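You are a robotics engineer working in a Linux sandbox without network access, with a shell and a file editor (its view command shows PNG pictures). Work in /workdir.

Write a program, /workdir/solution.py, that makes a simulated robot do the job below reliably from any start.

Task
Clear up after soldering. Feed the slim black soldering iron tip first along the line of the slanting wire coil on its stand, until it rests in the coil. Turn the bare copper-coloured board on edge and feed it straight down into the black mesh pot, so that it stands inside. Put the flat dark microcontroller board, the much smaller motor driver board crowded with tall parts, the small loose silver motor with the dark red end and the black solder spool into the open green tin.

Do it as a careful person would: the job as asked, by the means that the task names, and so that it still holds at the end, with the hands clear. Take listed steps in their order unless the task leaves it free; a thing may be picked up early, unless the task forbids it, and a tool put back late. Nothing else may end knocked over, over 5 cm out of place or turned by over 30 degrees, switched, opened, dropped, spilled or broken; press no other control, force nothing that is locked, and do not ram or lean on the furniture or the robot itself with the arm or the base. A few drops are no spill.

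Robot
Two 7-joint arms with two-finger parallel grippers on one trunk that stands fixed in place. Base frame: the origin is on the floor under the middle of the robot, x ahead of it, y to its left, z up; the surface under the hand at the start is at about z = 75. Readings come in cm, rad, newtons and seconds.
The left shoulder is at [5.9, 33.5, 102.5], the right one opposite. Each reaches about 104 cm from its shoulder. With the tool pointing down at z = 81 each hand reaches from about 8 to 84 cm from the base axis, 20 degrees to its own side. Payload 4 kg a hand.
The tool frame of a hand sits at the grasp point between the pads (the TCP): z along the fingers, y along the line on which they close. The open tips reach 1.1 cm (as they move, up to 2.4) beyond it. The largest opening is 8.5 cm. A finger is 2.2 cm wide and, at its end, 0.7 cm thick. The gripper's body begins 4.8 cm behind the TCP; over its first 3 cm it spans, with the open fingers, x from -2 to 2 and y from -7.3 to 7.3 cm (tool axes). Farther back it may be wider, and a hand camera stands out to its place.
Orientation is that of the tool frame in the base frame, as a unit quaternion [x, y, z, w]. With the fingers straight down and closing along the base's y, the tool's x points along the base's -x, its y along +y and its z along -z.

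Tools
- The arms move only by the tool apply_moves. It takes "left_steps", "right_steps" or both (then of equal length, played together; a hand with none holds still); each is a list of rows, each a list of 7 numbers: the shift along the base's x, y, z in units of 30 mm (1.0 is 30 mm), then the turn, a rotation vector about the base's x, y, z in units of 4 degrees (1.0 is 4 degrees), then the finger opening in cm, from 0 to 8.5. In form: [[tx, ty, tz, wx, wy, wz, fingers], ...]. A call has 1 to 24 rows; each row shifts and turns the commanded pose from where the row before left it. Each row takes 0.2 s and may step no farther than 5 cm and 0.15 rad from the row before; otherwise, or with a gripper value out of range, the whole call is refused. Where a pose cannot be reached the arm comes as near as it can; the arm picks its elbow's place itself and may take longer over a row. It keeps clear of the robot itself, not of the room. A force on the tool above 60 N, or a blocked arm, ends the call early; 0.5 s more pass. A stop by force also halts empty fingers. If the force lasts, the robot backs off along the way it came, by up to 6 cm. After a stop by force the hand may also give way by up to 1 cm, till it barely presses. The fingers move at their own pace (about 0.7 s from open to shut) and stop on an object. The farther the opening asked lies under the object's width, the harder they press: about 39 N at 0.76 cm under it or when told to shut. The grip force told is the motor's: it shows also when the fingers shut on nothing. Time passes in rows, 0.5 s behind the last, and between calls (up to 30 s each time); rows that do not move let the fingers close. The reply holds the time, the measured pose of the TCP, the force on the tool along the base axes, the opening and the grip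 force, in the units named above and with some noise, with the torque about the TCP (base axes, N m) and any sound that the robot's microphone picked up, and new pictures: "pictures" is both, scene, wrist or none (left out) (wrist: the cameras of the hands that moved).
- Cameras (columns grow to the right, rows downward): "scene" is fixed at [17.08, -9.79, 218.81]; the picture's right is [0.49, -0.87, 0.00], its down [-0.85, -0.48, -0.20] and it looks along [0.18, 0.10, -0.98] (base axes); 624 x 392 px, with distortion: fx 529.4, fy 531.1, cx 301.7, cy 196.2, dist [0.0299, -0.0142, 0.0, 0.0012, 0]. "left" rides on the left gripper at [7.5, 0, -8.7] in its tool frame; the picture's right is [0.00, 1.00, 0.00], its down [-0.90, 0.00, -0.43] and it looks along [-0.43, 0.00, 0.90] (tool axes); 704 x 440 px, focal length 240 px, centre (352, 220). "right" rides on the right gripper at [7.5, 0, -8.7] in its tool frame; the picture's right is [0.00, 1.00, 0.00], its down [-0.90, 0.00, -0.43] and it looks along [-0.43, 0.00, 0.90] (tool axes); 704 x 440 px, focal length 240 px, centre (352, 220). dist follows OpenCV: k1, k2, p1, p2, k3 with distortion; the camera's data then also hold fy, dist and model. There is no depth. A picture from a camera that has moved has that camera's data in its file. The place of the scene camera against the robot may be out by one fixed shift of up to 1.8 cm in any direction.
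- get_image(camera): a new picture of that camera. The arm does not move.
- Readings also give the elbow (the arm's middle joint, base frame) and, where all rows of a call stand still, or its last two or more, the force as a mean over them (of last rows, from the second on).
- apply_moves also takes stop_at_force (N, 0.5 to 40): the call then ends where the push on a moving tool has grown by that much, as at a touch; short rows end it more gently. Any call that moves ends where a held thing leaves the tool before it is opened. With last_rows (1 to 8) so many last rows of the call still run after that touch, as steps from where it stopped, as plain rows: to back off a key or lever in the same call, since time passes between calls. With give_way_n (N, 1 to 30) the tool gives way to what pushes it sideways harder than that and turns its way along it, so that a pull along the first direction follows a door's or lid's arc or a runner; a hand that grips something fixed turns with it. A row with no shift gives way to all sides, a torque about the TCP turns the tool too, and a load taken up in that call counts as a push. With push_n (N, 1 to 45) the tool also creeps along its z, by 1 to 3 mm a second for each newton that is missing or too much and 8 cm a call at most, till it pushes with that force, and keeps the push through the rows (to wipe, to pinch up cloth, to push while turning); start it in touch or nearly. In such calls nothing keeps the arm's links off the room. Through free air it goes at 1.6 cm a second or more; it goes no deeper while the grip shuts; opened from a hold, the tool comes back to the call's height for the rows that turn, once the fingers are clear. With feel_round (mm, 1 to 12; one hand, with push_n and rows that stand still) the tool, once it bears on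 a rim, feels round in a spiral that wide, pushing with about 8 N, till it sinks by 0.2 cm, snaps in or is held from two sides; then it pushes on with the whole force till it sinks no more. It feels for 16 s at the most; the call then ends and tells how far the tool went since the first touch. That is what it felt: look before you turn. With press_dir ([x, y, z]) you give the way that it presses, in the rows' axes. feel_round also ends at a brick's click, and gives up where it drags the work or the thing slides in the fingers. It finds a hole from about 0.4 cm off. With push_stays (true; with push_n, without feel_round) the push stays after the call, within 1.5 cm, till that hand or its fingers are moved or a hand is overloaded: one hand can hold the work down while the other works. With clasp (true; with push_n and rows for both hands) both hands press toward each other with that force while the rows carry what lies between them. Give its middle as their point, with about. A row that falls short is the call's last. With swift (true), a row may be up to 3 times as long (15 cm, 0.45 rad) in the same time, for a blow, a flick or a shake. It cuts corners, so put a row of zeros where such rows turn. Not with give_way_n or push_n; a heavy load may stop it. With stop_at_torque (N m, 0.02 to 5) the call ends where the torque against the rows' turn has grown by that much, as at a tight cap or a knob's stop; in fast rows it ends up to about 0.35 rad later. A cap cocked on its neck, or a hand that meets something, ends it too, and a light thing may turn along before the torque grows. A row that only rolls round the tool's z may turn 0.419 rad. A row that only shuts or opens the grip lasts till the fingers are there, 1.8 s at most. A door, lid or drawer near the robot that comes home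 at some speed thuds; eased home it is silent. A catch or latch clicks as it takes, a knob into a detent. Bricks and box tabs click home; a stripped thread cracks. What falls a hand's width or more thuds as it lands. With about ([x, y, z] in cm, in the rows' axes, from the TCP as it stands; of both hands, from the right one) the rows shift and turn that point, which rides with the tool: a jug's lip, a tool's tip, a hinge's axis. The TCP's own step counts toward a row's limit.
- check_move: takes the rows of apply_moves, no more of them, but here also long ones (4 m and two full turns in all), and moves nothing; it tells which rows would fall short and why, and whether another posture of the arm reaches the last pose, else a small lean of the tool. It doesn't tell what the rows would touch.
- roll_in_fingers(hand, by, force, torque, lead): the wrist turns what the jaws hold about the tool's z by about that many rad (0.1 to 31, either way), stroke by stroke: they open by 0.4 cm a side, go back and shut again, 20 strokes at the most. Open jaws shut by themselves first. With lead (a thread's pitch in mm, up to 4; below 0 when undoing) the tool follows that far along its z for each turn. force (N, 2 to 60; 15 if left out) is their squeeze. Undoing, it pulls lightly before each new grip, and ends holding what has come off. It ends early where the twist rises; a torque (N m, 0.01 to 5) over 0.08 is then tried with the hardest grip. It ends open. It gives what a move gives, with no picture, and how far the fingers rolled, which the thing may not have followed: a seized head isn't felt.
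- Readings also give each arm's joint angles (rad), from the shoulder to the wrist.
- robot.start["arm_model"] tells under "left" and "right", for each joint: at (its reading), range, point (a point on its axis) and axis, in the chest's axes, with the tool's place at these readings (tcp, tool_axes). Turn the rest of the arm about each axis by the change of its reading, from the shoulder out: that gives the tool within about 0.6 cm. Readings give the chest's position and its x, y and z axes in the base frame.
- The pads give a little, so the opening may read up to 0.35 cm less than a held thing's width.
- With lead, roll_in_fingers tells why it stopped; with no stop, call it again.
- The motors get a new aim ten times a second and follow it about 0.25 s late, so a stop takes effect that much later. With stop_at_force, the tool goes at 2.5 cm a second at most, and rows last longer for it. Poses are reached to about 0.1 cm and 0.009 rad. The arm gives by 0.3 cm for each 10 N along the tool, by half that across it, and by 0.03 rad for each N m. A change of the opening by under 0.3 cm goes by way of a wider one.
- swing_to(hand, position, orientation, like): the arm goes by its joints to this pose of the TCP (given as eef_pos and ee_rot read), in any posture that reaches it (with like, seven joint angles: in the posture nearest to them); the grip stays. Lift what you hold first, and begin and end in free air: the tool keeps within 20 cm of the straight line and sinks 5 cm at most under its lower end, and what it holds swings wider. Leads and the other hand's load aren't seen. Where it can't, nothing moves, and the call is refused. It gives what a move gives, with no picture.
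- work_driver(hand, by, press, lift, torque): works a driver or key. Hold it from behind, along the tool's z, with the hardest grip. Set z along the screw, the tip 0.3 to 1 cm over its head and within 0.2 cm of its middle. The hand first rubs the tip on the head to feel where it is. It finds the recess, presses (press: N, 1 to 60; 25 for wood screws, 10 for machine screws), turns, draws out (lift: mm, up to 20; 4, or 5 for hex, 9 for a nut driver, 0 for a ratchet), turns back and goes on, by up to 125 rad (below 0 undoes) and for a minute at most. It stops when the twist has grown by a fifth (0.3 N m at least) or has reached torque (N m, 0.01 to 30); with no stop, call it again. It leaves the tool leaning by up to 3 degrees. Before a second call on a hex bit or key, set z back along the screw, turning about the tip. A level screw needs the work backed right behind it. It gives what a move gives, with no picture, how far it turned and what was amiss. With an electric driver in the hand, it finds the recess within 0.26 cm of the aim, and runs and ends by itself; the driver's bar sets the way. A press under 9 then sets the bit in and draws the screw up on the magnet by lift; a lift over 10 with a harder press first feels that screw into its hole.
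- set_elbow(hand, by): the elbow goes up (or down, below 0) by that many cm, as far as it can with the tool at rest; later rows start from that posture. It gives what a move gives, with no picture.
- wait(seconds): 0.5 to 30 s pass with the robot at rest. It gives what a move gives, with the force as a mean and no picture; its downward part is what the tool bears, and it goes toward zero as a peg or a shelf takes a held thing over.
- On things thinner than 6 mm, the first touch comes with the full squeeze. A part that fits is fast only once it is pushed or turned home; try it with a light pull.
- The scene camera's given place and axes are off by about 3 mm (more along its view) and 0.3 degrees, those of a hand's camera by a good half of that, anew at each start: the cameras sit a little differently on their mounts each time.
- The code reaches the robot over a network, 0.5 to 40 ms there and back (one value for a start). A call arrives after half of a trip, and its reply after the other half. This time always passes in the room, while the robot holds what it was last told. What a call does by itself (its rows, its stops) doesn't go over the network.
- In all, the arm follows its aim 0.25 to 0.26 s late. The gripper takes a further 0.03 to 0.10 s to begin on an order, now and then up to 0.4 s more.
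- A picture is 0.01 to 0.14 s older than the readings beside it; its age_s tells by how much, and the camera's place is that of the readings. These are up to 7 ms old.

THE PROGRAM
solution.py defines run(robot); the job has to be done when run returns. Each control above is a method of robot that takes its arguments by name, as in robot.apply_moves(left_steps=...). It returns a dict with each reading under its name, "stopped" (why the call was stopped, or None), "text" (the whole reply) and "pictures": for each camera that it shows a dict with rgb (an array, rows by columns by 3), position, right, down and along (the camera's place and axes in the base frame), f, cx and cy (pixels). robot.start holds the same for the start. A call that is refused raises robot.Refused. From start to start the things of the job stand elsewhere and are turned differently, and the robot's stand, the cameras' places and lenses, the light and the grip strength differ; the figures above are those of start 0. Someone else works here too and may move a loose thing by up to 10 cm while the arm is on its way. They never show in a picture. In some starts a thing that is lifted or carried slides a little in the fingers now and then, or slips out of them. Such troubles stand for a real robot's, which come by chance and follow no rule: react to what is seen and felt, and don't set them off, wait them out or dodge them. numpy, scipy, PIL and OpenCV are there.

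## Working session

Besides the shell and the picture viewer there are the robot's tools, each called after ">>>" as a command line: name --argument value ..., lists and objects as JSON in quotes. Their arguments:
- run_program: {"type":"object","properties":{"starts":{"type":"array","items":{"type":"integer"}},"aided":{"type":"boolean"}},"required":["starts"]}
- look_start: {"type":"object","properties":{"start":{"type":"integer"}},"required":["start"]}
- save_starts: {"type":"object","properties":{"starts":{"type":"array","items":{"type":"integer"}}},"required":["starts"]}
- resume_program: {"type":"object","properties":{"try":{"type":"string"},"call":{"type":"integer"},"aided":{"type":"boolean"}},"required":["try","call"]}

Start 0 reads:
clock: 0.0
left_eef_pos: [50.63, 19.77, 105.29]
left_ee_rot: [0.0, 1.0, 0.0, 0.0]
left_contact_force: [0.4, 0.2, -0.6]
left_moment: [0.03, 0.01, 0.01]
left_grip_width: 8.51
left_grip_force: 0.0
left_joint angles: [-0.225, 0.506, -0.857, 1.342, 0.377, 1.459, 2.532]
left_elbow: [25.32, 38.17, 139.57]
right_eef_pos: [43.84, -13.85, 109.43]
right_ee_rot: [0.0, 1.0, 0.0, 0.0]
right_contact_force: [-0.2, -0.5, 0.1]
right_moment: [-0.06, 0.03, 0.02]
right_grip_width: 8.52
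right_grip_force: 0.1
right_joint angles: [0.014, 0.332, -0.653, 1.374, 0.199, 1.503, 2.487]
right_elbow: [19.46, -33.57, 142.22]
chest position: [-0.0, 0.0, 102.48]
chest axes: [[1.0, -0.0002, 0.0], [0.0002, 1.0, 0.0], [0.0, 0.0, 1.0]]
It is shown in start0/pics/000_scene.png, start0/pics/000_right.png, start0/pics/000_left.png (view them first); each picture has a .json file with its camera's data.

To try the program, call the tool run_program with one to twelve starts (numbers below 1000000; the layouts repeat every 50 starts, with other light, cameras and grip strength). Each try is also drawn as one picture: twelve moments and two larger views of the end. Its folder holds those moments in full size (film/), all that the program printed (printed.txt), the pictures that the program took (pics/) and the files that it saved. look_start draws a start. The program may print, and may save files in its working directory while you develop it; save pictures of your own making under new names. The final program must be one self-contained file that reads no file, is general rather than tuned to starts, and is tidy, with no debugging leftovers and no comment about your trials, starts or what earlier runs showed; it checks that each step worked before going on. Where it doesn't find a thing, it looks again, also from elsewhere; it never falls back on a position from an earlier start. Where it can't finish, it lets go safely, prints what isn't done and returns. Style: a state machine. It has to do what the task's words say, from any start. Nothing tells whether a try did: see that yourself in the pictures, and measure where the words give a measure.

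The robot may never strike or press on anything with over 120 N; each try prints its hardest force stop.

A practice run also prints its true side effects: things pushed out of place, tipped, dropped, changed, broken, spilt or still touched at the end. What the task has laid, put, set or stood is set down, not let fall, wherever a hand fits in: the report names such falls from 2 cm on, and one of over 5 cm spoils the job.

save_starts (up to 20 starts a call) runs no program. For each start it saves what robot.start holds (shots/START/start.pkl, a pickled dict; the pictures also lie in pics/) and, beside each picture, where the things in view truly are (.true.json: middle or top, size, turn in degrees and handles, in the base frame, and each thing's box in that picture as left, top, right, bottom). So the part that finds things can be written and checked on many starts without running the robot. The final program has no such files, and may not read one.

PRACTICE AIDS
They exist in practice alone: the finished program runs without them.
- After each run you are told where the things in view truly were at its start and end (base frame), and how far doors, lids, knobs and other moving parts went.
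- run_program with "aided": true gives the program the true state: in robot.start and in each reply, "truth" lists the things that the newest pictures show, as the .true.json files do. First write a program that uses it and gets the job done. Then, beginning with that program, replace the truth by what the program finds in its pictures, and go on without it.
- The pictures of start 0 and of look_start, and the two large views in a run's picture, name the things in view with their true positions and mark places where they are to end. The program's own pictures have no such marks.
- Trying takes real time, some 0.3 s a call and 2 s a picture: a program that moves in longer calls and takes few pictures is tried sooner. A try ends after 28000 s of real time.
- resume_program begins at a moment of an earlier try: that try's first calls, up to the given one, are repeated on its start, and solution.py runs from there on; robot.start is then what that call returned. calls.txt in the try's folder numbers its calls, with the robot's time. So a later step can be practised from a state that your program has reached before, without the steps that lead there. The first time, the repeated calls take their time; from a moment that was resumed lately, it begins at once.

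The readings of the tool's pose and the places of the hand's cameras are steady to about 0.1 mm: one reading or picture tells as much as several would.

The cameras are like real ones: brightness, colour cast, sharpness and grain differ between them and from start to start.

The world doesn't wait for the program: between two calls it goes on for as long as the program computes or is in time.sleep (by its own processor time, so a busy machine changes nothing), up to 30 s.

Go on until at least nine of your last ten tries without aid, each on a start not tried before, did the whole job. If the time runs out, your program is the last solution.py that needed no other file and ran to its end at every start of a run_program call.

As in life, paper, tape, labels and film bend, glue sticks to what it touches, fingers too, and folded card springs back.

```bash
cd /workdir; ls -laR . | head -50; cat start0/pics/*.json; nproc; free -g; python3 -c "import cv2, scipy, numpy; print(cv2.__version__, scipy.__version__, numpy.__version__)"; pip list 2>/dev/null
```

```text
.:
total 16
drwxr-xr-x  4 agent agent 4096 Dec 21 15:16 .
drwxr-xr-x 22 root  root  4096 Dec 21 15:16 ..
drwxr-xr-x  2 agent agent 4096 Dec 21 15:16 pics
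drwxr-xr-x  3 agent agent 4096 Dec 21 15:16 start0

./pics:
total 8
drwxr-xr-x 2 agent agent 4096 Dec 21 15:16 .
drwxr-xr-x 4 agent agent 4096 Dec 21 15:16 ..

./start0:
total 12
drwxr-xr-x 3 agent agent 4096 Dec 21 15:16 .
drwxr-xr-x 4 agent agent 4096 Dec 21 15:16 ..
drwxr-xr-x 2 agent agent 4096 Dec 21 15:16 pics

./start0/pics:
total 1128
drwxr-xr-x 2 agent agent   4096 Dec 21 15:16 .
drwxr-xr-x 3 agent agent   4096 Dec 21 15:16 ..
-rw-r--r-- 1 agent agent    194 Jan  1  1970 000_left.json
-rw-r--r-- 1 agent agent 418108 Jan  1  1970 000_left.png
-rw-r--r-- 1 agent agent    196 Jan  1  1970 000_right.json
-rw-r--r-- 1 agent agent 369810 Jan  1  1970 000_right.png
-rw-r--r-- 1 agent agent    270 Jan  1  1970 000_scene.json
-rw-r--r-- 1 agent agent 338916 Jan  1  1970 000_scene.png
{"position": [43.13, 19.8, 114.02], "right": [-0.0006, 1.0, -0.0006], "down": [0.9025, 0.0008, 0.4305], "along": [0.4305, -0.0003, -0.9025], "f": 239.5, "cx": 352.0, "cy": 220.0, "age_s": 0.043}{"position": [36.36, -13.94, 118.15], "right": [-0.0001, 1.0, -0.0002], "down": [0.9025, 0.0001, 0.4306], "along": [0.4306, -0.0002, -0.9025], "f": 239.5, "cx": 352.0, "cy": 220.0, "age_s": 0.045}{"position": [17.08, -9.79, 218.81], "right": [0.4932, -0.8699, 0.0], "down": [-0.8516, -0.4828, -0.2039], "along": [0.1774, 0.1006, -0.979], "f": 529.4, "cx": 301.7, "cy": 196.2, "fy": 531.1, "dist": [0.0299, -0.0142, 0.0, 0.0012, 0], "model": "radial", "age_s": 0.065}2
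               total        used        free      shared  buff/cache   available
Mem:               3           0           3           0           0           3
Swap:              0           0           0
4.12.0 1.16.1 2.3.5
```

View /workdir/start0/pics/000_scene.png

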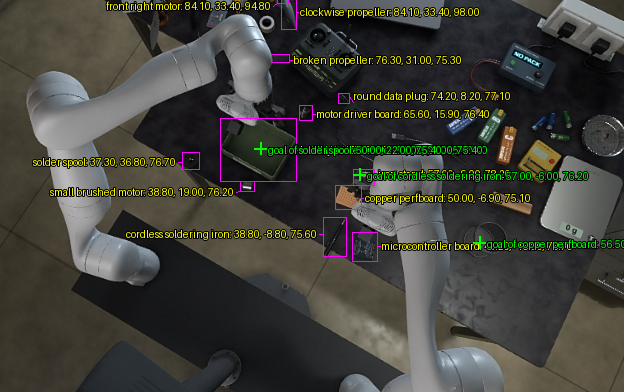

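View /workdir/start0/pics/000_right.png

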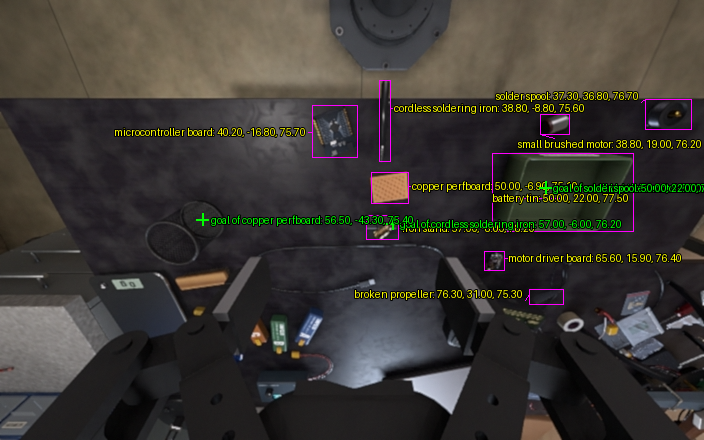

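View /workdir/start0/pics/000_left.png

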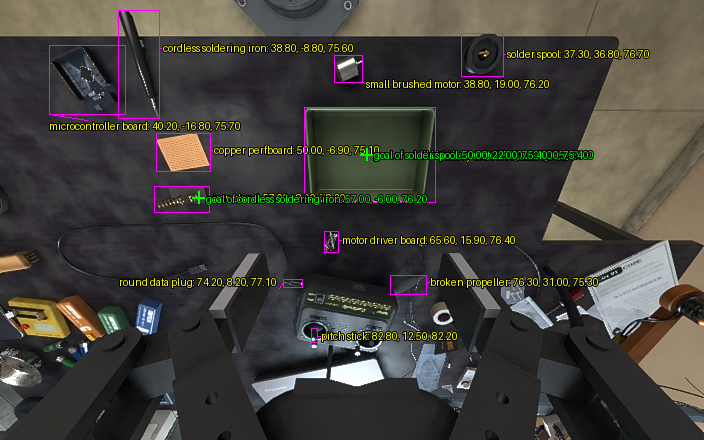

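>>> save_starts --starts '[0,1,2,3,4,5,6,7,8,9,10,11,12,13,14,15,16,17,18,19]'

```text
shots/0: start.pkl, pics/000_scene.true.json, pics/000_right.true.json, pics/000_left.true.json
shots/1: start.pkl, pics/000_scene.true.json, pics/000_right.true.json, pics/000_left.true.json
shots/2: start.pkl, pics/000_scene.true.json, pics/000_right.true.json, pics/000_left.true.json
shots/3: start.pkl, pics/000_scene.true.json, pics/000_right.true.json, pics/000_left.true.json
shots/4: start.pkl, pics/000_scene.true.json, pics/000_right.true.json, pics/000_left.true.json
shots/5: start.pkl, pics/000_scene.true.json, pics/000_right.true.json, pics/000_left.true.json
shots/6: start.pkl, pics/000_scene.true.json, pics/000_right.true.json, pics/000_left.true.json
shots/7: start.pkl, pics/000_scene.true.json, pics/000_right.true.json, pics/000_left.true.json
shots/8: start.pkl, pics/000_scene.true.json, pics/000_right.true.json, pics/000_left.true.json
shots/9: start.pkl, pics/000_scene.true.json, pics/000_right.true.json, pics/000_left.true.json
shots/10: start.pkl, pics/000_scene.true.json, pics/000_right.true.json, pics/000_left.true.json
shots/11: start.pkl, pics/000_scene.true.json, pics/000_right.true.json, pics/000_left.true.json
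shots/12: start.pkl, pics/000_scene.true.json, pics/000_right.true.json, pics/000_left.true.json
shots/13: start.pkl, pics/000_scene.true.json, pics/000_right.true.json, pics/000_left.true.json
shots/14: start.pkl, pics/000_scene.true.json, pics/000_right.true.json, pics/000_left.true.json
shots/15: start.pkl, pics/000_scene.true.json, pics/000_right.true.json, pics/000_left.true.json
shots/16: start.pkl, pics/000_scene.true.json, pics/000_right.true.json, pics/000_left.true.json
shots/17: start.pkl, pics/000_scene.true.json, pics/000_right.true.json, pics/000_left.true.json
shots/18: start.pkl, pics/000_scene.true.json, pics/000_right.true.json, pics/000_left.true.json
shots/19: start.pkl, pics/000_scene.true.json, pics/000_right.true.json, pics/000_left.true.json
```

```bash
cd /workdir; ls -R shots/0; cat shots/0/pics/000_scene.true.json; echo; cat shots/0/pics/000_left.true.json; echo; python3 -c "
import pickle
d=pickle.load(open('shots/0/start.pkl','rb'))
for k,v in d.items():
    if k=='pictures':
        for c,p in v.items(): print(c,{a:(b if a!='rgb' else b.shape) for a,b in p.items()})
    else: print(k,':',v)
"
```

```text
shots/0:
pics
start.pkl

shots/0/pics:
000_left.json
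000_left.png
000_left.true.json
000_right.json
000_right.png
000_right.true.json
000_scene.json
000_scene.png
000_scene.true.json
{"time_s": 0.0, "things": [{"name": "cordless soldering iron", "centre": [38.8, -8.8, 75.6], "size": [1.2, 1.2, 12.4], "yaw": -90.0, "tilt": 90, "foot_top_z": [74.8, 76.4], "box": [323, 217, 346, 256]}, {"name": "iron stand coil", "top": [57.0, -6.0, 76.2], "size": [1.3, 1.3], "yaw": -90.0}, {"name": "copper perfboard", "centre": [50.0, -6.9, 75.1], "size": [5.0, 6.6, 0.2], "yaw": -171.0, "tilt": 0, "foot_top_z": [75.0, 75.2], "box": [335, 185, 361, 209]}, {"name": "pen pot", "top": [56.5, -43.3, 75.4], "size": [5.5, 5.5], "yaw": 31.0}, {"name": "microcontroller board", "centre": [40.2, -16.8, 75.7], "size": [5.6, 6.9, 1.4], "yaw": 108.0, "tilt": 0, "foot_top_z": [75.0, 76.4], "box": [352, 232, 377, 261]}, {"name": "battery tin", "top": [50.0, 22.0, 75.4], "size": [16.4, 12.4], "yaw": -90.0}, {"name": "motor driver board", "centre": [65.6, 15.9, 76.4], "size": [4.4, 2.4, 2.7], "yaw": 176.0, "tilt": 0, "foot_top_z": [75.0, 77.7], "box": [299, 105, 312, 120]}, {"name": "small brushed motor", "centre": [38.8, 19.0, 76.2], "size": [2.4, 2.7, 2.4], "yaw": 21.0, "tilt": 0, "foot_top_z": [75.0, 77.4], "box": [240, 181, 254, 191]}, {"name": "solder spool", "centre": [37.3, 36.8, 76.7], "size": [4.4, 4.4, 3.4], "yaw": 97.0, "tilt": 0, "foot_top_z": [75.0, 78.4], "box": [182, 152, 199, 169]}, {"name": "battery tin", "centre": [50.0, 22.0, 77.5], "size": [17.0, 13.0, 5.0], "yaw": -90.0, "tilt": 0, "foot_top_z": [75.0, 80.0], "box": [220, 118, 296, 181]}, {"name": "iron stand", "centre": [57.0, -8.0, 78.2], "size": [6.2, 3.0, 6.4], "yaw": -90.0, "tilt": 0, "foot_top_z": [75.0, 81.4], "box": [353, 169, 374, 185]}, {"name": "clockwise propeller", "centre":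 [84.1, 33.4, 98.0], "size": [16.8, 15.7, 2.6], "yaw": -90.0, "tilt": 0, "foot_top_z": [96.6, 99.3], "box": [281, -6, 296, 29]}, {"name": "front right motor", "centre": [84.1, 33.4, 94.8], "moves": "turns", "axis": [0.0, 0.0, 1.0], "pivot": [84.1, 33.4, 94.6], "now": -0.0, "shut_open": [0.0, 360.0], "box": [277, -6, 288, 3]}, {"name": "round data plug", "centre": [74.2, 8.2, 77.1], "size": [1.2, 1.2, 3.1], "yaw": -14.0, "tilt": 90, "foot_top_z": [76.5, 77.7], "box": [338, 93, 349, 103]}, {"name": "pitch stick", "centre": [82.8, 12.5, 82.2], "handles": [[82.8, 12.5, 82.5]], "moves": "turns", "axis": [0.24, 0.97, 0.0], "pivot": [82.8, 12.5, 79.7], "now": 0.0, "shut_open": [0.0, 24.0]}, {"name": "broken propeller", "centre": [76.3, 31.0, 75.3], "size": [8.3, 2.6, 0.5], "yaw": 121.0, "tilt": 3, "foot_top_z": [74.9, 75.6], "box": [271, 54, 289, 62]}]}
{"time_s": 0.0, "things": [{"name": "cordless soldering iron", "centre": [38.8, -8.8, 75.6], "size": [1.2, 1.2, 12.4], "yaw": -90.0, "tilt": 90, "foot_top_z": [74.8, 76.4], "box": [118, 10, 159, 118]}, {"name": "iron stand coil", "top": [57.0, -6.0, 76.2], "size": [1.3, 1.3], "yaw": -90.0}, {"name": "copper perfboard", "centre": [50.0, -6.9, 75.1], "size": [5.0, 6.6, 0.2], "yaw": -171.0, "tilt": 0, "foot_top_z": [75.0, 75.2], "box": [156, 133, 210, 171]}, {"name": "pen pot", "top": [56.5, -43.3, 75.4], "size": [5.5, 5.5], "yaw": 31.0}, {"name": "microcontroller board", "centre": [40.2, -16.8, 75.7], "size": [5.6, 6.9, 1.4], "yaw": 108.0, "tilt": 0, "foot_top_z": [75.0, 76.4], "box": [49, 45, 125, 114]}, {"name": "battery tin", "top": [50.0, 22.0, 75.4], "size": [16.4, 12.4], "yaw": -90.0}, {"name": "motor driver board", "centre": [65.6, 15.9, 76.4], "size": [4.4, 2.4, 2.7], "yaw": 176.0, "tilt": 0, "foot_top_z": [75.0, 77.7], "box":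 [324, 231, 338, 252]}, {"name": "small brushed motor", "centre": [38.8, 19.0, 76.2], "size": [2.4, 2.7, 2.4], "yaw": 21.0, "tilt": 0, "foot_top_z": [75.0, 77.4], "box": [334, 55, 362, 82]}, {"name": "solder spool", "centre": [37.3, 36.8, 76.7], "size": [4.4, 4.4, 3.4], "yaw": 97.0, "tilt": 0, "foot_top_z": [75.0, 78.4], "box": [461, 33, 503, 76]}, {"name": "battery tin", "centre": [50.0, 22.0, 77.5], "size": [17.0, 13.0, 5.0], "yaw": -90.0, "tilt": 0, "foot_top_z": [75.0, 80.0], "box": [304, 107, 435, 202]}, {"name": "iron stand", "centre": [57.0, -8.0, 78.2], "size": [6.2, 3.0, 6.4], "yaw": -90.0, "tilt": 0, "foot_top_z": [75.0, 81.4], "box": [154, 186, 209, 212]}, {"name": "clockwise propeller", "centre": [84.1, 33.4, 98.0], "size": [16.8, 15.7, 2.6], "yaw": -90.0, "tilt": 0, "foot_top_z": [96.6, 99.3]}, {"name": "front right motor", "centre": [84.1, 33.4, 94.8], "moves": "turns", "axis": [0.0, 0.0, 1.0], "pivot": [84.1, 33.4, 94.6], "now": -0.0, "shut_open": [0.0, 360.0]}, {"name": "round data plug", "centre": [74.2, 8.2, 77.1], "size": [1.2, 1.2, 3.1], "yaw": -14.0, "tilt": 90, "foot_top_z": [76.5, 77.7], "box": [283, 279, 302, 287]}, {"name": "pitch stick", "centre": [82.8, 12.5, 82.2], "handles": [[82.8, 12.5, 82.5]], "moves": "turns", "axis": [0.24, 0.97, 0.0], "pivot": [82.8, 12.5, 79.7], "now": 0.0, "shut_open": [0.0, 24.0], "box": [311, 328, 317, 342]}, {"name": "broken propeller", "centre": [76.3, 31.0, 75.3], "size": [8.3, 2.6, 0.5], "yaw": 121.0, "tilt": 3, "foot_top_z": [74.9, 75.6], "box": [390, 275, 426, 294]}]}
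stopped : None
text : clock: 0.0
left_eef_pos: [50.63, 19.77, 105.29]
left_ee_rot: [0.0, 1.0, 0.0, 0.0]
left_contact_force: [0.4, 0.2, -0.6]
left_moment: [0.03, 0.01, 0.01]
left_grip_width: 8.51
left_grip_force: 0.0
left_joint angles: [-0.225, 0.506, -0.857, 1.342, 0.377, 1.459, 2.532]
left_elbow: [25.32, 38.17, 139.57]
right_eef_pos: [43.84, -13.85, 109.43]
right_ee_rot: [0.0, 1.0, 0.0, 0.0]
right_contact_force: [-0.2, -0.5, 0.1]
right_moment: [-0.06, 0.03, 0.02]
right_grip_width: 8.52
right_grip_force: 0.1
right_joint angles: [0.014, 0.332, -0.653, 1.374, 0.199, 1.503, 2.487]
right_elbow: [19.46, -33.57, 142.22]
chest position: [-0.0, 0.0, 102.48]
chest axes: [[1.0, -0.0002, 0.0], [0.0002, 1.0, 0.0], [0.0, 0.0, 1.0]]
clock : 0.0
left_eef_pos : [50.63, 19.77, 105.29]
left_ee_rot : [0.0, 1.0, 0.0, 0.0]
left_contact_force : [0.4, 0.2, -0.6]
left_moment : [0.03, 0.01, 0.01]
left_grip_width : 8.51
left_grip_force : 0.0
left_joint angles : [-0.225, 0.506, -0.857, 1.342, 0.377, 1.459, 2.532]
left_elbow : [25.32, 38.17, 139.57]
right_eef_pos : [43.84, -13.85, 109.43]
right_ee_rot : [0.0, 1.0, 0.0, 0.0]
right_contact_force : [-0.2, -0.5, 0.1]
right_moment : [-0.06, 0.03, 0.02]
right_grip_width : 8.52
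right_grip_force : 0.1
right_joint angles : [0.014, 0.332, -0.653, 1.374, 0.199, 1.503, 2.487]
right_elbow : [19.46, -33.57, 142.22]
chest position : [-0.0, 0.0, 102.48]
chest axes : [[1.0, -0.0002, 0.0], [0.0002, 1.0, 0.0], [0.0, 0.0, 1.0]]
scene {'position': array([ 17.08,  -9.79, 218.81]), 'right': array([ 0.4932, -0.8699,  0.    ]), 'down': array([-0.8516, -0.4828, -0.2039]), 'along': array([ 0.1774,  0.1006, -0.979 ]), 'f': 529.4, 'cx': 301.7, 'cy': 196.2, 'fy': 531.1, 'dist': array([ 0.0299, -0.0142,  0.    ,  0.0012,  0.    ]), 'model': 'radial', 'age_s': 0.065, 'rgb': (392, 624, 3)}
right {'position': array([ 36.36, -13.94, 118.15]), 'right': array([-1.e-04,  1.e+00, -2.e-04]), 'down': array([9.025e-01, 1.000e-04, 4.306e-01]), 'along': array([ 4.306e-01, -2.000e-04, -9.025e-01]), 'f': 239.5, 'cx': 352.0, 'cy': 220.0, 'age_s': 0.045, 'rgb': (440, 704, 3)}
left {'position': array([ 43.13,  19.8 , 114.02]), 'right': array([-6.e-04,  1.e+00, -6.e-04]), 'down': array([9.025e-01, 8.000e-04, 4.305e-01]), 'along': array([ 4.305e-01, -3.000e-04, -9.025e-01]), 'f': 239.5, 'cx': 352.0, 'cy': 220.0, 'age_s': 0.043, 'rgb': (440, 704, 3)}
arm_model : {'left': {'at': [-0.2248, 0.50684, -0.85678, 1.34198, 0.37786, 1.45892, 2.53212], 'range': [[-3.05433, 3.05433], [-2.19911, 2.19911], [-3.05433, 3.05433], [0.03491, 2.53073], [-3.05433, 3.05433], [-2.04204, 2.04204], [-3.05433, 3.05433]], 'point': [[6.0, 33.0, -12.84], [5.88, 33.52, 0.0], [15.69, 36.42, 18.39], [25.33, 38.2, 37.02], [42.0, 25.85, 34.93], [50.63, 19.81, 33.75], [50.62, 19.79, 17.01]], 'axis': [[0.0, 0.0, -1.0], [-0.223, 0.9748, 0.0], [0.4733, 0.1082, 0.8743], [0.498, 0.7857, -0.3669], [0.815, -0.5686, -0.1114], [0.5722, 0.8202, -0.0003], [0.0001, -0.0005, -1.0]], 'slides': [False, False, False, False, False, False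, False], 'tcp': [50.62, 19.78, 2.8], 'tool_axes': [[-1.0, -0.0003, -0.0001], [-0.0003, 1.0, -0.0005], [0.0001, -0.0005, -1.0]]}, 'right': {'at': [0.01431, 0.33144, -0.65258, 1.3734, 0.19949, 1.50238, 2.48744], 'range': [[-3.05433, 3.05433], [-2.19911, 2.19911], [-3.05433, 3.05433], [0.03491, 2.53073], [-3.05433, 3.05433], [-2.04204, 2.04204], [-3.05433, 3.05433]], 'point': [[6.0, -33.0, -12.84], [6.01, -33.54, 0.0], [12.86, -34.08, 19.89], [19.34, -33.48, 39.91], [35.47, -20.33, 38.62], [43.84, -13.88, 37.89], [43.84, -13.87, 21.15]], 'axis': [[0.0, 0.0, 1.0], [-0.0144, 0.9999, 0.0], [-0.3254, -0.0047, -0.9456], [-0.5856, 0.7862, 0.1976], [-0.7918, -0.6069, 0.0682], [-0.6084, 0.7937, -0.0001], [-0.0002, -0.0001, 1.0]], 'slides': [False, False, False, False, False, False, False], 'tcp': [43.84, -13.87, 6.94], 'tool_axes': [[-1.0, 0.0001, -0.0002], [0.0001, 1.0, 0.0001], [0.0002, 0.0001, -1.0]]}}
```

>>> save_starts --starts '[20,21,22,23,24,25,26,27,28,29,30,31,32,33,34,35,36,37,38,39]'

```text
shots/20: start.pkl, pics/000_scene.true.json, pics/000_right.true.json, pics/000_left.true.json
shots/21: start.pkl, pics/000_scene.true.json, pics/000_right.true.json, pics/000_left.true.json
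shots/22: start.pkl, pics/000_scene.true.json, pics/000_right.true.json, pics/000_left.true.json
shots/23: start.pkl, pics/000_scene.true.json, pics/000_right.true.json, pics/000_left.true.json
shots/24: start.pkl, pics/000_scene.true.json, pics/000_right.true.json, pics/000_left.true.json
shots/25: start.pkl, pics/000_scene.true.json, pics/000_right.true.json, pics/000_left.true.json
shots/26: start.pkl, pics/000_scene.true.json, pics/000_right.true.json, pics/000_left.true.json
shots/27: start.pkl, pics/000_scene.true.json, pics/000_right.true.json, pics/000_left.true.json
shots/28: start.pkl, pics/000_scene.true.json, pics/000_right.true.json, pics/000_left.true.json
shots/29: start.pkl, pics/000_scene.true.json, pics/000_right.true.json, pics/000_left.true.json
shots/30: start.pkl, pics/000_scene.true.json, pics/000_right.true.json, pics/000_left.true.json
shots/31: start.pkl, pics/000_scene.true.json, pics/000_right.true.json, pics/000_left.true.json
shots/32: start.pkl, pics/000_scene.true.json, pics/000_right.true.json, pics/000_left.true.json
shots/33: start.pkl, pics/000_scene.true.json, pics/000_right.true.json, pics/000_left.true.json
shots/34: start.pkl, pics/000_scene.true.json, pics/000_right.true.json, pics/000_left.true.json
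shots/35: start.pkl, pics/000_scene.true.json, pics/000_right.true.json, pics/000_left.true.json
shots/36: start.pkl, pics/000_scene.true.json, pics/000_right.true.json, pics/000_left.true.json
shots/37: start.pkl, pics/000_scene.true.json, pics/000_right.true.json, pics/000_left.true.json
shots/38: start.pkl, pics/000_scene.true.json, pics/000_right.true.json, pics/000_left.true.json
shots/39: start.pkl, pics/000_scene.true.json, pics/000_right.true.json, pics/000_left.true.json
```

```bash
cd /workdir; mkdir -p tools v; cat > tools/lay.py <<'E'
import json,glob,pickle,sys
names=['cordless soldering iron','iron stand','iron stand coil','copper perfboard','pen pot','microcontroller board','battery tin','motor driver board','small brushed motor','solder spool']
T={}
for s in range(50):
    d={}
    for f in glob.glob(f'shots/{s}/pics/*.true.json'):
        for t in json.load(open(f))['things']:
            k=t['name']+('_top' if 'top' in t else '')
            d[k]=t
    if d:T[s]=d
allk=sorted({k for d in T.values() for k in d})
print(allk)
for k in allk:
    if k.replace('_top','') in names:
        print(k)
        for s,d in T.items():
            t=d.get(k)
            if t: print('  ',s,t.get('centre',t.get('top')),t['size'],t['yaw'],t.get('tilt'),t.get('foot_top_z'))
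            else: print('  ',s,None)
E
python3 tools/lay.py | awk '!/^   (2|3)[0-9] /'
```

```text
['anticlockwise propeller', 'battery tin', 'battery tin_top', 'bench brush', 'broken propeller', 'clockwise propeller', 'copper perfboard', 'cordless soldering iron', 'data cable', 'earphone splitter', 'front left motor', 'front right motor', 'iron power switch', 'iron stand', 'iron stand coil_top', 'microcontroller board', 'motor driver board', 'pen pot', 'pen pot_top', 'pitch stick', 'round data plug', 'small brushed motor', 'solder spool', 'transmitter power switch', 'usb plug']
battery tin
   0 [50.0, 22.0, 77.5] [17.0, 13.0, 5.0] -90.0 0 [75.0, 80.0]
   1 [64.9, 14.1, 77.5] [17.0, 13.0, 5.0] 86.0 0 [75.0, 80.0]
   2 [46.8, 22.3, 77.5] [17.0, 13.0, 5.0] 130.0 0 [75.0, 80.0]
   3 [50.4, 26.8, 77.5] [17.0, 13.0, 5.0] -22.0 0 [75.0, 80.0]
   4 [50.1, 19.6, 77.5] [17.0, 13.0, 5.0] 89.0 0 [75.0, 80.0]
   5 [55.9, 18.0, 77.5] [17.0, 13.0, 5.0] 165.0 0 [75.0, 80.0]
   6 [48.4, 41.6, 77.5] [17.0, 13.0, 5.0] 6.0 0 [75.0, 80.0]
   7 [55.5, 19.6, 77.5] [17.0, 13.0, 5.0] 161.0 0 [75.0, 80.0]
   8 [55.0, 22.0, 77.5] [17.0, 13.0, 5.0] -90.0 0 [75.0, 80.0]
   9 [62.4, 19.3, 77.5] [17.0, 13.0, 5.0] -14.0 0 [75.0, 80.0]
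   10 [53.6, 13.7, 77.5] [17.0, 13.0, 5.0] 88.0 0 [75.0, 80.0]
   11 [55.0, 28.4, 77.5] [17.0, 13.0, 5.0] 103.0 0 [75.0, 80.0]
   12 [44.5, 18.0, 77.5] [17.0, 13.0, 5.0] -138.0 0 [75.0, 80.0]
   13 [55.0, 22.0, 77.5] [17.0, 13.0, 5.0] -90.0 0 [75.0, 80.0]
   14 [57.4, 21.8, 77.5] [17.0, 13.0, 5.0] -124.0 0 [75.0, 80.0]
   15 [52.4, 33.1, 77.5] [17.0, 13.0, 5.0] 4.0 0 [75.0, 80.0]
   16 [43.1, 26.3, 77.5] [17.0, 13.0, 5.0] -44.0 0 [75.0, 80.0]
   17 [51.1, 24.9, 77.5] [17.0, 13.0, 5.0] -173.0 0 [75.0, 80.0]
   18 [53.9, 20.4, 77.5] [17.0, 13.0, 5.0] -43.0 0 [75.0, 80.0]
   19 [64.3, 12.5, 77.5] [17.0, 13.0, 5.0] -77.0 0 [75.0, 80.0]
battery tin_top
   0 [50.0, 22.0, 75.4] [16.4, 12.4] -90.0 None None
   1 [64.9, 14.1, 75.4] [16.4, 12.4] 86.0 None None
   2 [46.8, 22.3, 75.4] [16.4, 12.4] 130.0 None None
   3 [50.4, 26.8, 75.4] [16.4, 12.4] -22.0 None None
   4 [50.1, 19.6, 75.4] [16.4, 12.4] 89.0 None None
   5 [55.9, 18.0, 75.4] [16.4, 12.4] 165.0 None None
   6 [48.4, 41.6, 75.4] [16.4, 12.4] 6.0 None None
   7 [55.5, 19.6, 75.4] [16.4, 12.4] 161.0 None None
   8 [55.0, 22.0, 75.4] [16.4, 12.4] -90.0 None None
   9 [62.4, 19.3, 75.4] [16.4, 12.4] -14.0 None None
   10 [53.6, 13.7, 75.4] [16.4, 12.4] 88.0 None None
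   11 [55.0, 28.4, 75.4] [16.4, 12.4] 103.0 None None
   12 [44.5, 18.0, 75.4] [16.4, 12.4] -138.0 None None
   13 [55.0, 22.0, 75.4] [16.4, 12.4] -90.0 None None
   14 [57.4, 21.8, 75.4] [16.4, 12.4] -124.0 None None
   15 [52.4, 33.1, 75.4] [16.4, 12.4] 4.0 None None
   16 [43.1, 26.3, 75.4] [16.4, 12.4] -44.0 None None
   17 [51.1, 24.9, 75.4] [16.4, 12.4] -173.0 None None
   18 [53.9, 20.4, 75.4] [16.4, 12.4] -43.0 None None
   19 [64.3, 12.5, 75.4] [16.4, 12.4] -77.0 None None
copper perfboard
   0 [50.0, -6.9, 75.1] [5.0, 6.6, 0.2] -171.0 0 [75.0, 75.2]
   1 [55.6, -17.6, 75.1] [5.0, 6.6, 0.2] 149.0 0 [75.0, 75.2]
   2 [52.7, -24.1, 75.1] [5.0, 6.6, 0.2] -108.0 0 [75.0, 75.2]
   3 [60.7, -15.5, 75.1] [5.0, 6.6, 0.2] -29.0 0 [75.0, 75.2]
   4 [49.1, -18.2, 75.1] [5.0, 6.6, 0.2] 101.0 0 [75.0, 75.2]
   5 [43.5, -37.1, 75.1] [5.0, 6.6, 0.2] -178.0 0 [75.0, 75.2]
   6 [43.7, -22.3, 75.1] [5.0, 6.6, 0.2] 108.0 0 [75.0, 75.2]
   7 [55.2, -18.1, 75.1] [5.0, 6.6, 0.2] -83.0 0 [75.0, 75.2]
   8 [44.7, -33.4, 75.1] [5.0, 6.6, 0.2] 11.0 0 [75.0, 75.2]
   9 [52.3, -37.5, 75.1] [5.0, 6.6, 0.2] -150.0 0 [75.0, 75.2]
   10 [44.4, -20.7, 75.1] [5.0, 6.6, 0.2] 170.0 0 [75.0, 75.2]
   11 [66.4, -30.5, 75.1] [5.0, 6.6, 0.2] -63.0 0 [75.0, 75.2]
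   12 [54.9, -30.1, 75.1] [5.0, 6.6, 0.2] 21.0 0 [75.0, 75.2]
   13 [51.8, -20.9, 75.1] [5.0, 6.6, 0.2] 153.0 0 [75.0, 75.2]
   14 [63.3, -16.7, 75.1] [5.0, 6.6, 0.2] -32.0 0 [75.0, 75.2]
   15 [51.5, -11.2, 75.1] [5.0, 6.6, 0.2] -2.0 0 [75.0, 75.2]
   16 [39.6, -13.2, 75.1] [5.0, 6.6, 0.2] 167.0 0 [75.0, 75.2]
   17 [59.7, -13.6, 75.1] [5.0, 6.6, 0.2] 135.0 0 [75.0, 75.2]
   18 [67.2, -17.8, 75.1] [5.0, 6.6, 0.2] 128.0 0 [75.0, 75.2]
   19 [51.5, -39.5, 75.1] [5.0, 6.6, 0.2] -27.0 0 [75.0, 75.2]
cordless soldering iron
   0 [38.8, -8.8, 75.6] [1.2, 1.2, 12.4] -90.0 90 [74.8, 76.4]
   1 [48.8, -8.8, 75.6] [1.2, 1.2, 12.4] -90.0 90 [74.8, 76.4]
   2 [38.8, -8.8, 75.6] [1.2, 1.2, 12.4] -90.0 90 [74.8, 76.4]
   3 [43.8, -3.8, 75.6] [1.2, 1.2, 12.4] -90.0 90 [74.8, 76.4]
   4 [38.8, -8.8, 75.6] [1.2, 1.2, 12.4] -90.0 90 [74.8, 76.4]
   5 [43.8, -8.8, 75.6] [1.2, 1.2, 12.4] -90.0 90 [74.8, 76.4]
   6 [43.8, -3.8, 75.6] [1.2, 1.2, 12.4] -90.0 90 [74.8, 76.4]
   7 [48.8, -8.8, 75.6] [1.2, 1.2, 12.4] -90.0 90 [74.8, 76.4]
   8 [43.8, -8.8, 75.6] [1.2, 1.2, 12.4] -90.0 90 [74.8, 76.4]
   9 [48.8, -8.8, 75.6] [1.2, 1.2, 12.4] -90.0 90 [74.8, 76.4]
   10 [43.8, -8.8, 75.6] [1.2, 1.2, 12.4] -90.0 90 [74.8, 76.4]
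   11 [48.8, -8.8, 75.6] [1.2, 1.2, 12.4] -90.0 90 [74.8, 76.4]
   12 [38.8, -13.8, 75.6] [1.2, 1.2, 12.4] -90.0 90 [74.8, 76.4]
   13 [43.8, -8.8, 75.6] [1.2, 1.2, 12.4] -90.0 90 [74.8, 76.4]
   14 [48.8, -8.8, 75.6] [1.2, 1.2, 12.4] -90.0 90 [74.8, 76.4]
   15 [48.8, -3.8, 75.6] [1.2, 1.2, 12.4] -90.0 90 [74.8, 76.4]
   16 [38.8, -3.8, 75.6] [1.2, 1.2, 12.4] -90.0 90 [74.8, 76.4]
   17 [43.8, -3.8, 75.6] [1.2, 1.2, 12.4] -90.0 90 [74.8, 76.4]
   18 [48.8, -8.8, 75.6] [1.2, 1.2, 12.4] -90.0 90 [74.8, 76.4]
   19 [48.8, -13.8, 75.6] [1.2, 1.2, 12.4] -90.0 90 [74.8, 76.4]
iron stand
   0 [57.0, -8.0, 78.2] [6.2, 3.0, 6.4] -90.0 0 [75.0, 81.4]
   1 [67.0, -8.0, 78.2] [6.2, 3.0, 6.4] -90.0 0 [75.0, 81.4]
   2 [57.0, -8.0, 78.2] [6.2, 3.0, 6.4] -90.0 0 [75.0, 81.4]
   3 [62.0, -3.0, 78.2] [6.2, 3.0, 6.4] -90.0 0 [75.0, 81.4]
   4 [57.0, -8.0, 78.2] [6.2, 3.0, 6.4] -90.0 0 [75.0, 81.4]
   5 [62.0, -8.0, 78.2] [6.2, 3.0, 6.4] -90.0 0 [75.0, 81.4]
   6 [62.0, -3.0, 78.2] [6.2, 3.0, 6.4] -90.0 0 [75.0, 81.4]
   7 [67.0, -8.0, 78.2] [6.2, 3.0, 6.4] -90.0 0 [75.0, 81.4]
   8 [62.0, -8.0, 78.2] [6.2, 3.0, 6.4] -90.0 0 [75.0, 81.4]
   9 [67.0, -8.0, 78.2] [6.2, 3.0, 6.4] -90.0 0 [75.0, 81.4]
   10 [62.0, -8.0, 78.2] [6.2, 3.0, 6.4] -90.0 0 [75.0, 81.4]
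   11 [67.0, -8.0, 78.2] [6.2, 3.0, 6.4] -90.0 0 [75.0, 81.4]
   12 [57.0, -13.0, 78.2] [6.2, 3.0, 6.4] -90.0 0 [75.0, 81.4]
   13 [62.0, -8.0, 78.2] [6.2, 3.0, 6.4] -90.0 0 [75.0, 81.4]
   14 [67.0, -8.0, 78.2] [6.2, 3.0, 6.4] -90.0 0 [75.0, 81.4]
   15 [67.0, -3.0, 78.2] [6.2, 3.0, 6.4] -90.0 0 [75.0, 81.4]
   16 [57.0, -3.0, 78.2] [6.2, 3.0, 6.4] -90.0 0 [75.0, 81.4]
   17 [62.0, -3.0, 78.2] [6.2, 3.0, 6.4] -90.0 0 [75.0, 81.4]
   18 [67.0, -8.0, 78.2] [6.2, 3.0, 6.4] -90.0 0 [75.0, 81.4]
   19 [67.0, -13.0, 78.2] [6.2, 3.0, 6.4] -90.0 0 [75.0, 81.4]
iron stand coil_top
   0 [57.0, -6.0, 76.2] [1.3, 1.3] -90.0 None None
   1 [67.0, -6.0, 76.2] [1.3, 1.3] -90.0 None None
   2 [57.0, -6.0, 76.2] [1.3, 1.3] -90.0 None None
   3 [62.0, -1.0, 76.2] [1.3, 1.3] -90.0 None None
   4 [57.0, -6.0, 76.2] [1.3, 1.3] -90.0 None None
   5 [62.0, -6.0, 76.2] [1.3, 1.3] -90.0 None None
   6 [62.0, -1.0, 76.2] [1.3, 1.3] -90.0 None None
   7 [67.0, -6.0, 76.2] [1.3, 1.3] -90.0 None None
   8 [62.0, -6.0, 76.2] [1.3, 1.3] -90.0 None None
   9 [67.0, -6.0, 76.2] [1.3, 1.3] -90.0 None None
   10 [62.0, -6.0, 76.2] [1.3, 1.3] -90.0 None None
   11 [67.0, -6.0, 76.2] [1.3, 1.3] -90.0 None None
   12 [57.0, -11.0, 76.2] [1.3, 1.3] -90.0 None None
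   13 [62.0, -6.0, 76.2] [1.3, 1.3] -90.0 None None
   14 [67.0, -6.0, 76.2] [1.3, 1.3] -90.0 None None
   15 [67.0, -1.0, 76.2] [1.3, 1.3] -90.0 None None
   16 [57.0, -1.0, 76.2] [1.3, 1.3] -90.0 None None
   17 [62.0, -1.0, 76.2] [1.3, 1.3] -90.0 None None
   18 [67.0, -6.0, 76.2] [1.3, 1.3] -90.0 None None
   19 [67.0, -11.0, 76.2] [1.3, 1.3] -90.0 None None
microcontroller board
   0 [40.2, -16.8, 75.7] [5.6, 6.9, 1.4] 108.0 0 [75.0, 76.4]
   1 [47.9, 20.7, 75.7] [5.6, 6.9, 1.4] 171.0 0 [75.0, 76.4]
   2 [46.4, -0.7, 75.7] [5.6, 6.9, 1.4] -123.0 0 [75.0, 76.4]
   3 [50.9, 10.8, 75.7] [5.6, 6.9, 1.4] -136.0 0 [75.0, 76.4]
   4 [39.3, 0.5, 75.7] [5.6, 6.9, 1.4] 88.0 0 [75.0, 76.4]
   5 [43.7, -2.7, 75.7] [5.6, 6.9, 1.4] 57.0 0 [75.0, 76.4]
   6 [62.9, 26.9, 75.7] [5.6, 6.9, 1.4] 109.0 0 [75.0, 76.4]
   7 [74.1, 12.6, 75.7] [5.6, 6.9, 1.4] 167.0 0 [75.0, 76.4]
   8 [49.3, 1.7, 75.7] [5.6, 6.9, 1.4] -108.0 0 [75.0, 76.4]
   9 [50.3, 3.5, 75.7] [5.6, 6.9, 1.4] 102.0 0 [75.0, 76.4]
   10 [42.9, -3.7, 75.7] [5.6, 6.9, 1.4] -96.0 0 [75.0, 76.4]
   11 [50.2, 3.4, 75.7] [5.6, 6.9, 1.4] 62.0 0 [75.0, 76.4]
   12 [38.3, 1.9, 75.7] [5.6, 6.9, 1.4] 156.0 0 [75.0, 76.4]
   13 [58.1, 1.8, 75.7] [5.6, 6.9, 1.4] -138.0 0 [75.0, 76.4]
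   14 [50.2, 3.8, 75.7] [5.6, 6.9, 1.4] -100.0 0 [75.0, 76.4]
   15 [48.8, 1.9, 75.7] [5.6, 6.9, 1.4] -89.0 0 [75.0, 76.4]
   16 [45.6, 9.2, 75.7] [5.6, 6.9, 1.4] -118.0 0 [75.0, 76.4]
   17 [49.6, -10.5, 75.7] [5.6, 6.9, 1.4] 17.0 0 [75.0, 76.4]
   18 [55.5, -1.5, 75.7] [5.6, 6.9, 1.4] 99.0 0 [75.0, 76.4]
   19 [47.9, 1.7, 75.7] [5.6, 6.9, 1.4] -94.0 0 [75.0, 76.4]
motor driver board
   0 [65.6, 15.9, 76.4] [4.4, 2.4, 2.7] 176.0 0 [75.0, 77.7]
   1 [63.2, 1.5, 76.4] [4.4, 2.4, 2.7] 173.0 0 [75.0, 77.7]
   2 [56.8, 3.8, 76.4] [4.4, 2.4, 2.7] 168.0 0 [75.0, 77.7]
   3 [69.1, 20.5, 76.4] [4.4, 2.4, 2.7] -77.0 0 [75.0, 77.7]
   4 [67.5, 20.0, 76.4] [4.4, 2.4, 2.7] -64.0 0 [75.0, 77.7]
   5 [55.5, 0.6, 76.4] [4.4, 2.4, 2.7] -29.0 0 [75.0, 77.7]
   6 [43.4, 1.6, 76.4] [4.4, 2.4, 2.7] -25.0 0 [75.0, 77.7]
   7 [64.9, -2.2, 76.4] [4.4, 2.4, 2.7] -177.0 0 [75.0, 77.7]
   8 [69.7, 15.0, 76.4] [4.4, 2.4, 2.7] 6.0 0 [75.0, 77.7]
   9 [59.6, 1.7, 76.4] [4.4, 2.4, 2.7] -93.0 0 [75.0, 77.7]
   10 [42.8, 20.8, 76.4] [4.4, 2.4, 2.7] -103.0 0 [75.0, 77.7]
   11 [62.5, -16.1, 76.4] [4.4, 2.4, 2.7] -61.0 0 [75.0, 77.7]
   12 [59.2, 6.0, 76.4] [4.4, 2.4, 2.7] 160.0 0 [75.0, 77.7]
   13 [43.7, 21.2, 76.4] [4.4, 2.4, 2.7] -164.0 0 [75.0, 77.7]
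   14 [61.2, 2.6, 76.4] [4.4, 2.4, 2.7] -139.0 0 [75.0, 77.7]
   15 [68.9, 14.8, 76.4] [4.4, 2.4, 2.7] -137.0 0 [75.0, 77.7]
   16 [57.3, 8.3, 76.4] [4.4, 2.4, 2.7] -5.0 0 [75.0, 77.7]
   17 [53.4, -1.6, 76.4] [4.4, 2.4, 2.7] 109.0 0 [75.0, 77.7]
   18 [69.0, 8.9, 76.4] [4.4, 2.4, 2.7] 114.0 0 [75.0, 77.7]
   19 [59.6, -13.2, 76.4] [4.4, 2.4, 2.7] -43.0 0 [75.0, 77.7]
pen pot
   0 None
   1 [56.5, -51.2, 79.9] [8.0, 8.0, 9.8] 82.0 0 [75.0, 84.8]
   2 [39.1, -47.6, 79.9] [8.0, 8.0, 9.8] 168.0 0 [75.0, 84.8]
   3 None
   4 [47.5, -36.3, 79.9] [8.0, 8.0, 9.8] 94.0 0 [75.0, 84.8]
   5 [51.7, -27.7, 79.9] [8.0, 8.0, 9.8] -87.0 0 [75.0, 84.8]
   6 [55.3, -32.0, 79.9] [8.0, 8.0, 9.8] 54.0 0 [75.0, 84.8]
   7 None
   8 [52.9, -41.6, 79.9] [8.0, 8.0, 9.8] -97.0 0 [75.0, 84.8]
   9 [61.3, -20.0, 79.9] [8.0, 8.0, 9.8] -141.0 0 [75.0, 84.8]
   10 [61.3, -21.0, 79.9] [8.0, 8.0, 9.8] 33.0 0 [75.0, 84.8]
   11 None
   12 [55.8, -46.9, 79.9] [8.0, 8.0, 9.8] 176.0 0 [75.0, 84.8]
   13 [59.6, -36.5, 79.9] [8.0, 8.0, 9.8] -13.0 0 [75.0, 84.8]
   14 [56.4, -28.0, 79.9] [8.0, 8.0, 9.8] -171.0 0 [75.0, 84.8]
   15 [56.9, -30.2, 79.9] [8.0, 8.0, 9.8] 19.0 0 [75.0, 84.8]
   16 [47.0, -24.4, 79.9] [8.0, 8.0, 9.8] -124.0 0 [75.0, 84.8]
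   17 [45.7, -32.7, 79.9] [8.0, 8.0, 9.8] -37.0 0 [75.0, 84.8]
   18 [60.8, -44.8, 79.9] [8.0, 8.0, 9.8] -112.0 0 [75.0, 84.8]
   19 [51.1, -25.4, 79.9] [8.0, 8.0, 9.8] -92.0 0 [75.0, 84.8]
pen pot_top
   0 [56.5, -43.3, 75.4] [5.5, 5.5] 31.0 None None
   1 [56.5, -51.2, 75.4] [5.5, 5.5] 82.0 None None
   2 [39.1, -47.6, 75.4] [5.5, 5.5] 168.0 None None
   3 [57.4, -51.8, 75.4] [5.5, 5.5] -91.0 None None
   4 [47.5, -36.3, 75.4] [5.5, 5.5] 94.0 None None
   5 [51.7, -27.7, 75.4] [5.5, 5.5] -87.0 None None
   6 [55.3, -32.0, 75.4] [5.5, 5.5] 54.0 None None
   7 [55.7, -51.5, 75.4] [5.5, 5.5] 97.0 None None
   8 [52.9, -41.6, 75.4] [5.5, 5.5] -97.0 None None
   9 [61.3, -20.0, 75.4] [5.5, 5.5] -141.0 None None
   10 [61.3, -21.0, 75.4] [5.5, 5.5] 33.0 None None
   11 [70.1, -41.7, 75.4] [5.5, 5.5] 159.0 None None
   12 [55.8, -46.9, 75.4] [5.5, 5.5] 176.0 None None
   13 None
   14 [56.4, -28.0, 75.4] [5.5, 5.5] -171.0 None None
   15 [56.9, -30.2, 75.4] [5.5, 5.5] 19.0 None None
   16 [47.0, -24.4, 75.4] [5.5, 5.5] -124.0 None None
   17 [45.7, -32.7, 75.4] [5.5, 5.5] -37.0 None None
   18 [60.8, -44.8, 75.4] [5.5, 5.5] -112.0 None None
   19 [51.1, -25.4, 75.4] [5.5, 5.5] -92.0 None None
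small brushed motor
   0 [38.8, 19.0, 76.2] [2.4, 2.7, 2.4] 21.0 0 [75.0, 77.4]
   1 [54.8, 35.1, 76.2] [2.4, 2.7, 2.4] -60.0 0 [75.0, 77.4]
   2 [40.3, 49.3, 76.2] [2.4, 2.7, 2.4] -19.0 0 [75.0, 77.4]
   3 [44.5, 53.4, 76.2] [2.4, 2.7, 2.4] 104.0 0 [75.0, 77.4]
   4 [51.9, 33.3, 76.2] [2.4, 2.7, 2.4] 112.0 0 [75.0, 77.4]
   5 [47.0, 39.8, 76.2] [2.4, 2.7, 2.4] 64.0 0 [75.0, 77.4]
   6 [44.6, 30.0, 76.2] [2.4, 2.7, 2.4] -69.0 0 [75.0, 77.4]
   7 [65.6, 45.1, 76.2] [2.4, 2.7, 2.4] 68.0 0 [75.0, 77.4]
   8 [45.4, 13.7, 76.2] [2.4, 2.7, 2.4] -160.0 0 [75.0, 77.4]
   9 [54.4, 43.9, 76.2] [2.4, 2.7, 2.4] 10.0 0 [75.0, 77.4]
   10 [51.4, 51.9, 76.2] [2.4, 2.7, 2.4] 58.0 0 [75.0, 77.4]
   11 [57.6, 44.0, 76.2] [2.4, 2.7, 2.4] 155.0 0 [75.0, 77.4]
   12 [51.4, 48.0, 76.2] [2.4, 2.7, 2.4] 162.0 0 [75.0, 77.4]
   13 [52.4, 54.0, 76.2] [2.4, 2.7, 2.4] 47.0 0 [75.0, 77.4]
   14 [58.9, 51.7, 76.2] [2.4, 2.7, 2.4] -107.0 0 [75.0, 77.4]
   15 [56.8, 56.0, 76.2] [2.4, 2.7, 2.4] 130.0 0 [75.0, 77.4]
   16 [57.2, 24.1, 76.2] [2.4, 2.7, 2.4] -127.0 0 [75.0, 77.4]
   17 [69.2, 29.0, 76.2] [2.4, 2.7, 2.4] -77.0 0 [75.0, 77.4]
   18 [57.9, 40.4, 76.2] [2.4, 2.7, 2.4] -88.0 0 [75.0, 77.4]
   19 [46.3, 40.2, 76.2] [2.4, 2.7, 2.4] -159.0 0 [75.0, 77.4]
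solder spool
   0 [37.3, 36.8, 76.7] [4.4, 4.4, 3.4] 97.0 0 [75.0, 78.4]
   1 [48.2, 28.9, 76.7] [4.4, 4.4, 3.4] 39.0 0 [75.0, 78.4]
   2 [53.5, 52.3, 76.7] [4.4, 4.4, 3.4] -167.0 0 [75.0, 78.4]
   3 [42.4, 46.3, 76.7] [4.4, 4.4, 3.4] -88.0 0 [75.0, 78.4]
   4 [47.9, 45.2, 76.7] [4.4, 4.4, 3.4] -61.0 0 [75.0, 78.4]
   5 [53.8, 36.9, 76.7] [4.4, 4.4, 3.4] -91.0 0 [75.0, 78.4]
   6 [47.4, 56.1, 76.7] [4.4, 4.4, 3.4] 34.0 0 [75.0, 78.4]
   7 [57.9, 39.2, 76.7] [4.4, 4.4, 3.4] 63.0 0 [75.0, 78.4]
   8 [54.3, 35.3, 76.7] [4.4, 4.4, 3.4] -85.0 0 [75.0, 78.4]
   9 [77.4, 24.7, 76.7] [4.4, 4.4, 3.4] 17.0 0 [75.0, 78.4]
   10 [44.8, 53.4, 76.7] [4.4, 4.4, 3.4] 161.0 0 [75.0, 78.4]
   11 [76.9, 24.5, 76.7] [4.4, 4.4, 3.4] 70.0 0 [75.0, 78.4]
   12 [52.8, 34.0, 76.7] [4.4, 4.4, 3.4] -154.0 0 [75.0, 78.4]
   13 [45.1, 47.5, 76.7] [4.4, 4.4, 3.4] -56.0 0 [75.0, 78.4]
   14 [51.4, 46.5, 76.7] [4.4, 4.4, 3.4] -42.0 0 [75.0, 78.4]
   15 [47.6, 52.9, 76.7] [4.4, 4.4, 3.4] 118.0 0 [75.0, 78.4]
   16 [55.0, 44.7, 76.7] [4.4, 4.4, 3.4] 68.0 0 [75.0, 78.4]
   17 [45.9, 56.7, 76.7] [4.4, 4.4, 3.4] 171.0 0 [75.0, 78.4]
   18 [51.6, 43.9, 76.7] [4.4, 4.4, 3.4] -75.0 0 [75.0, 78.4]
   19 [57.9, 40.0, 76.7] [4.4, 4.4, 3.4] -30.0 0 [75.0, 78.4]
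```

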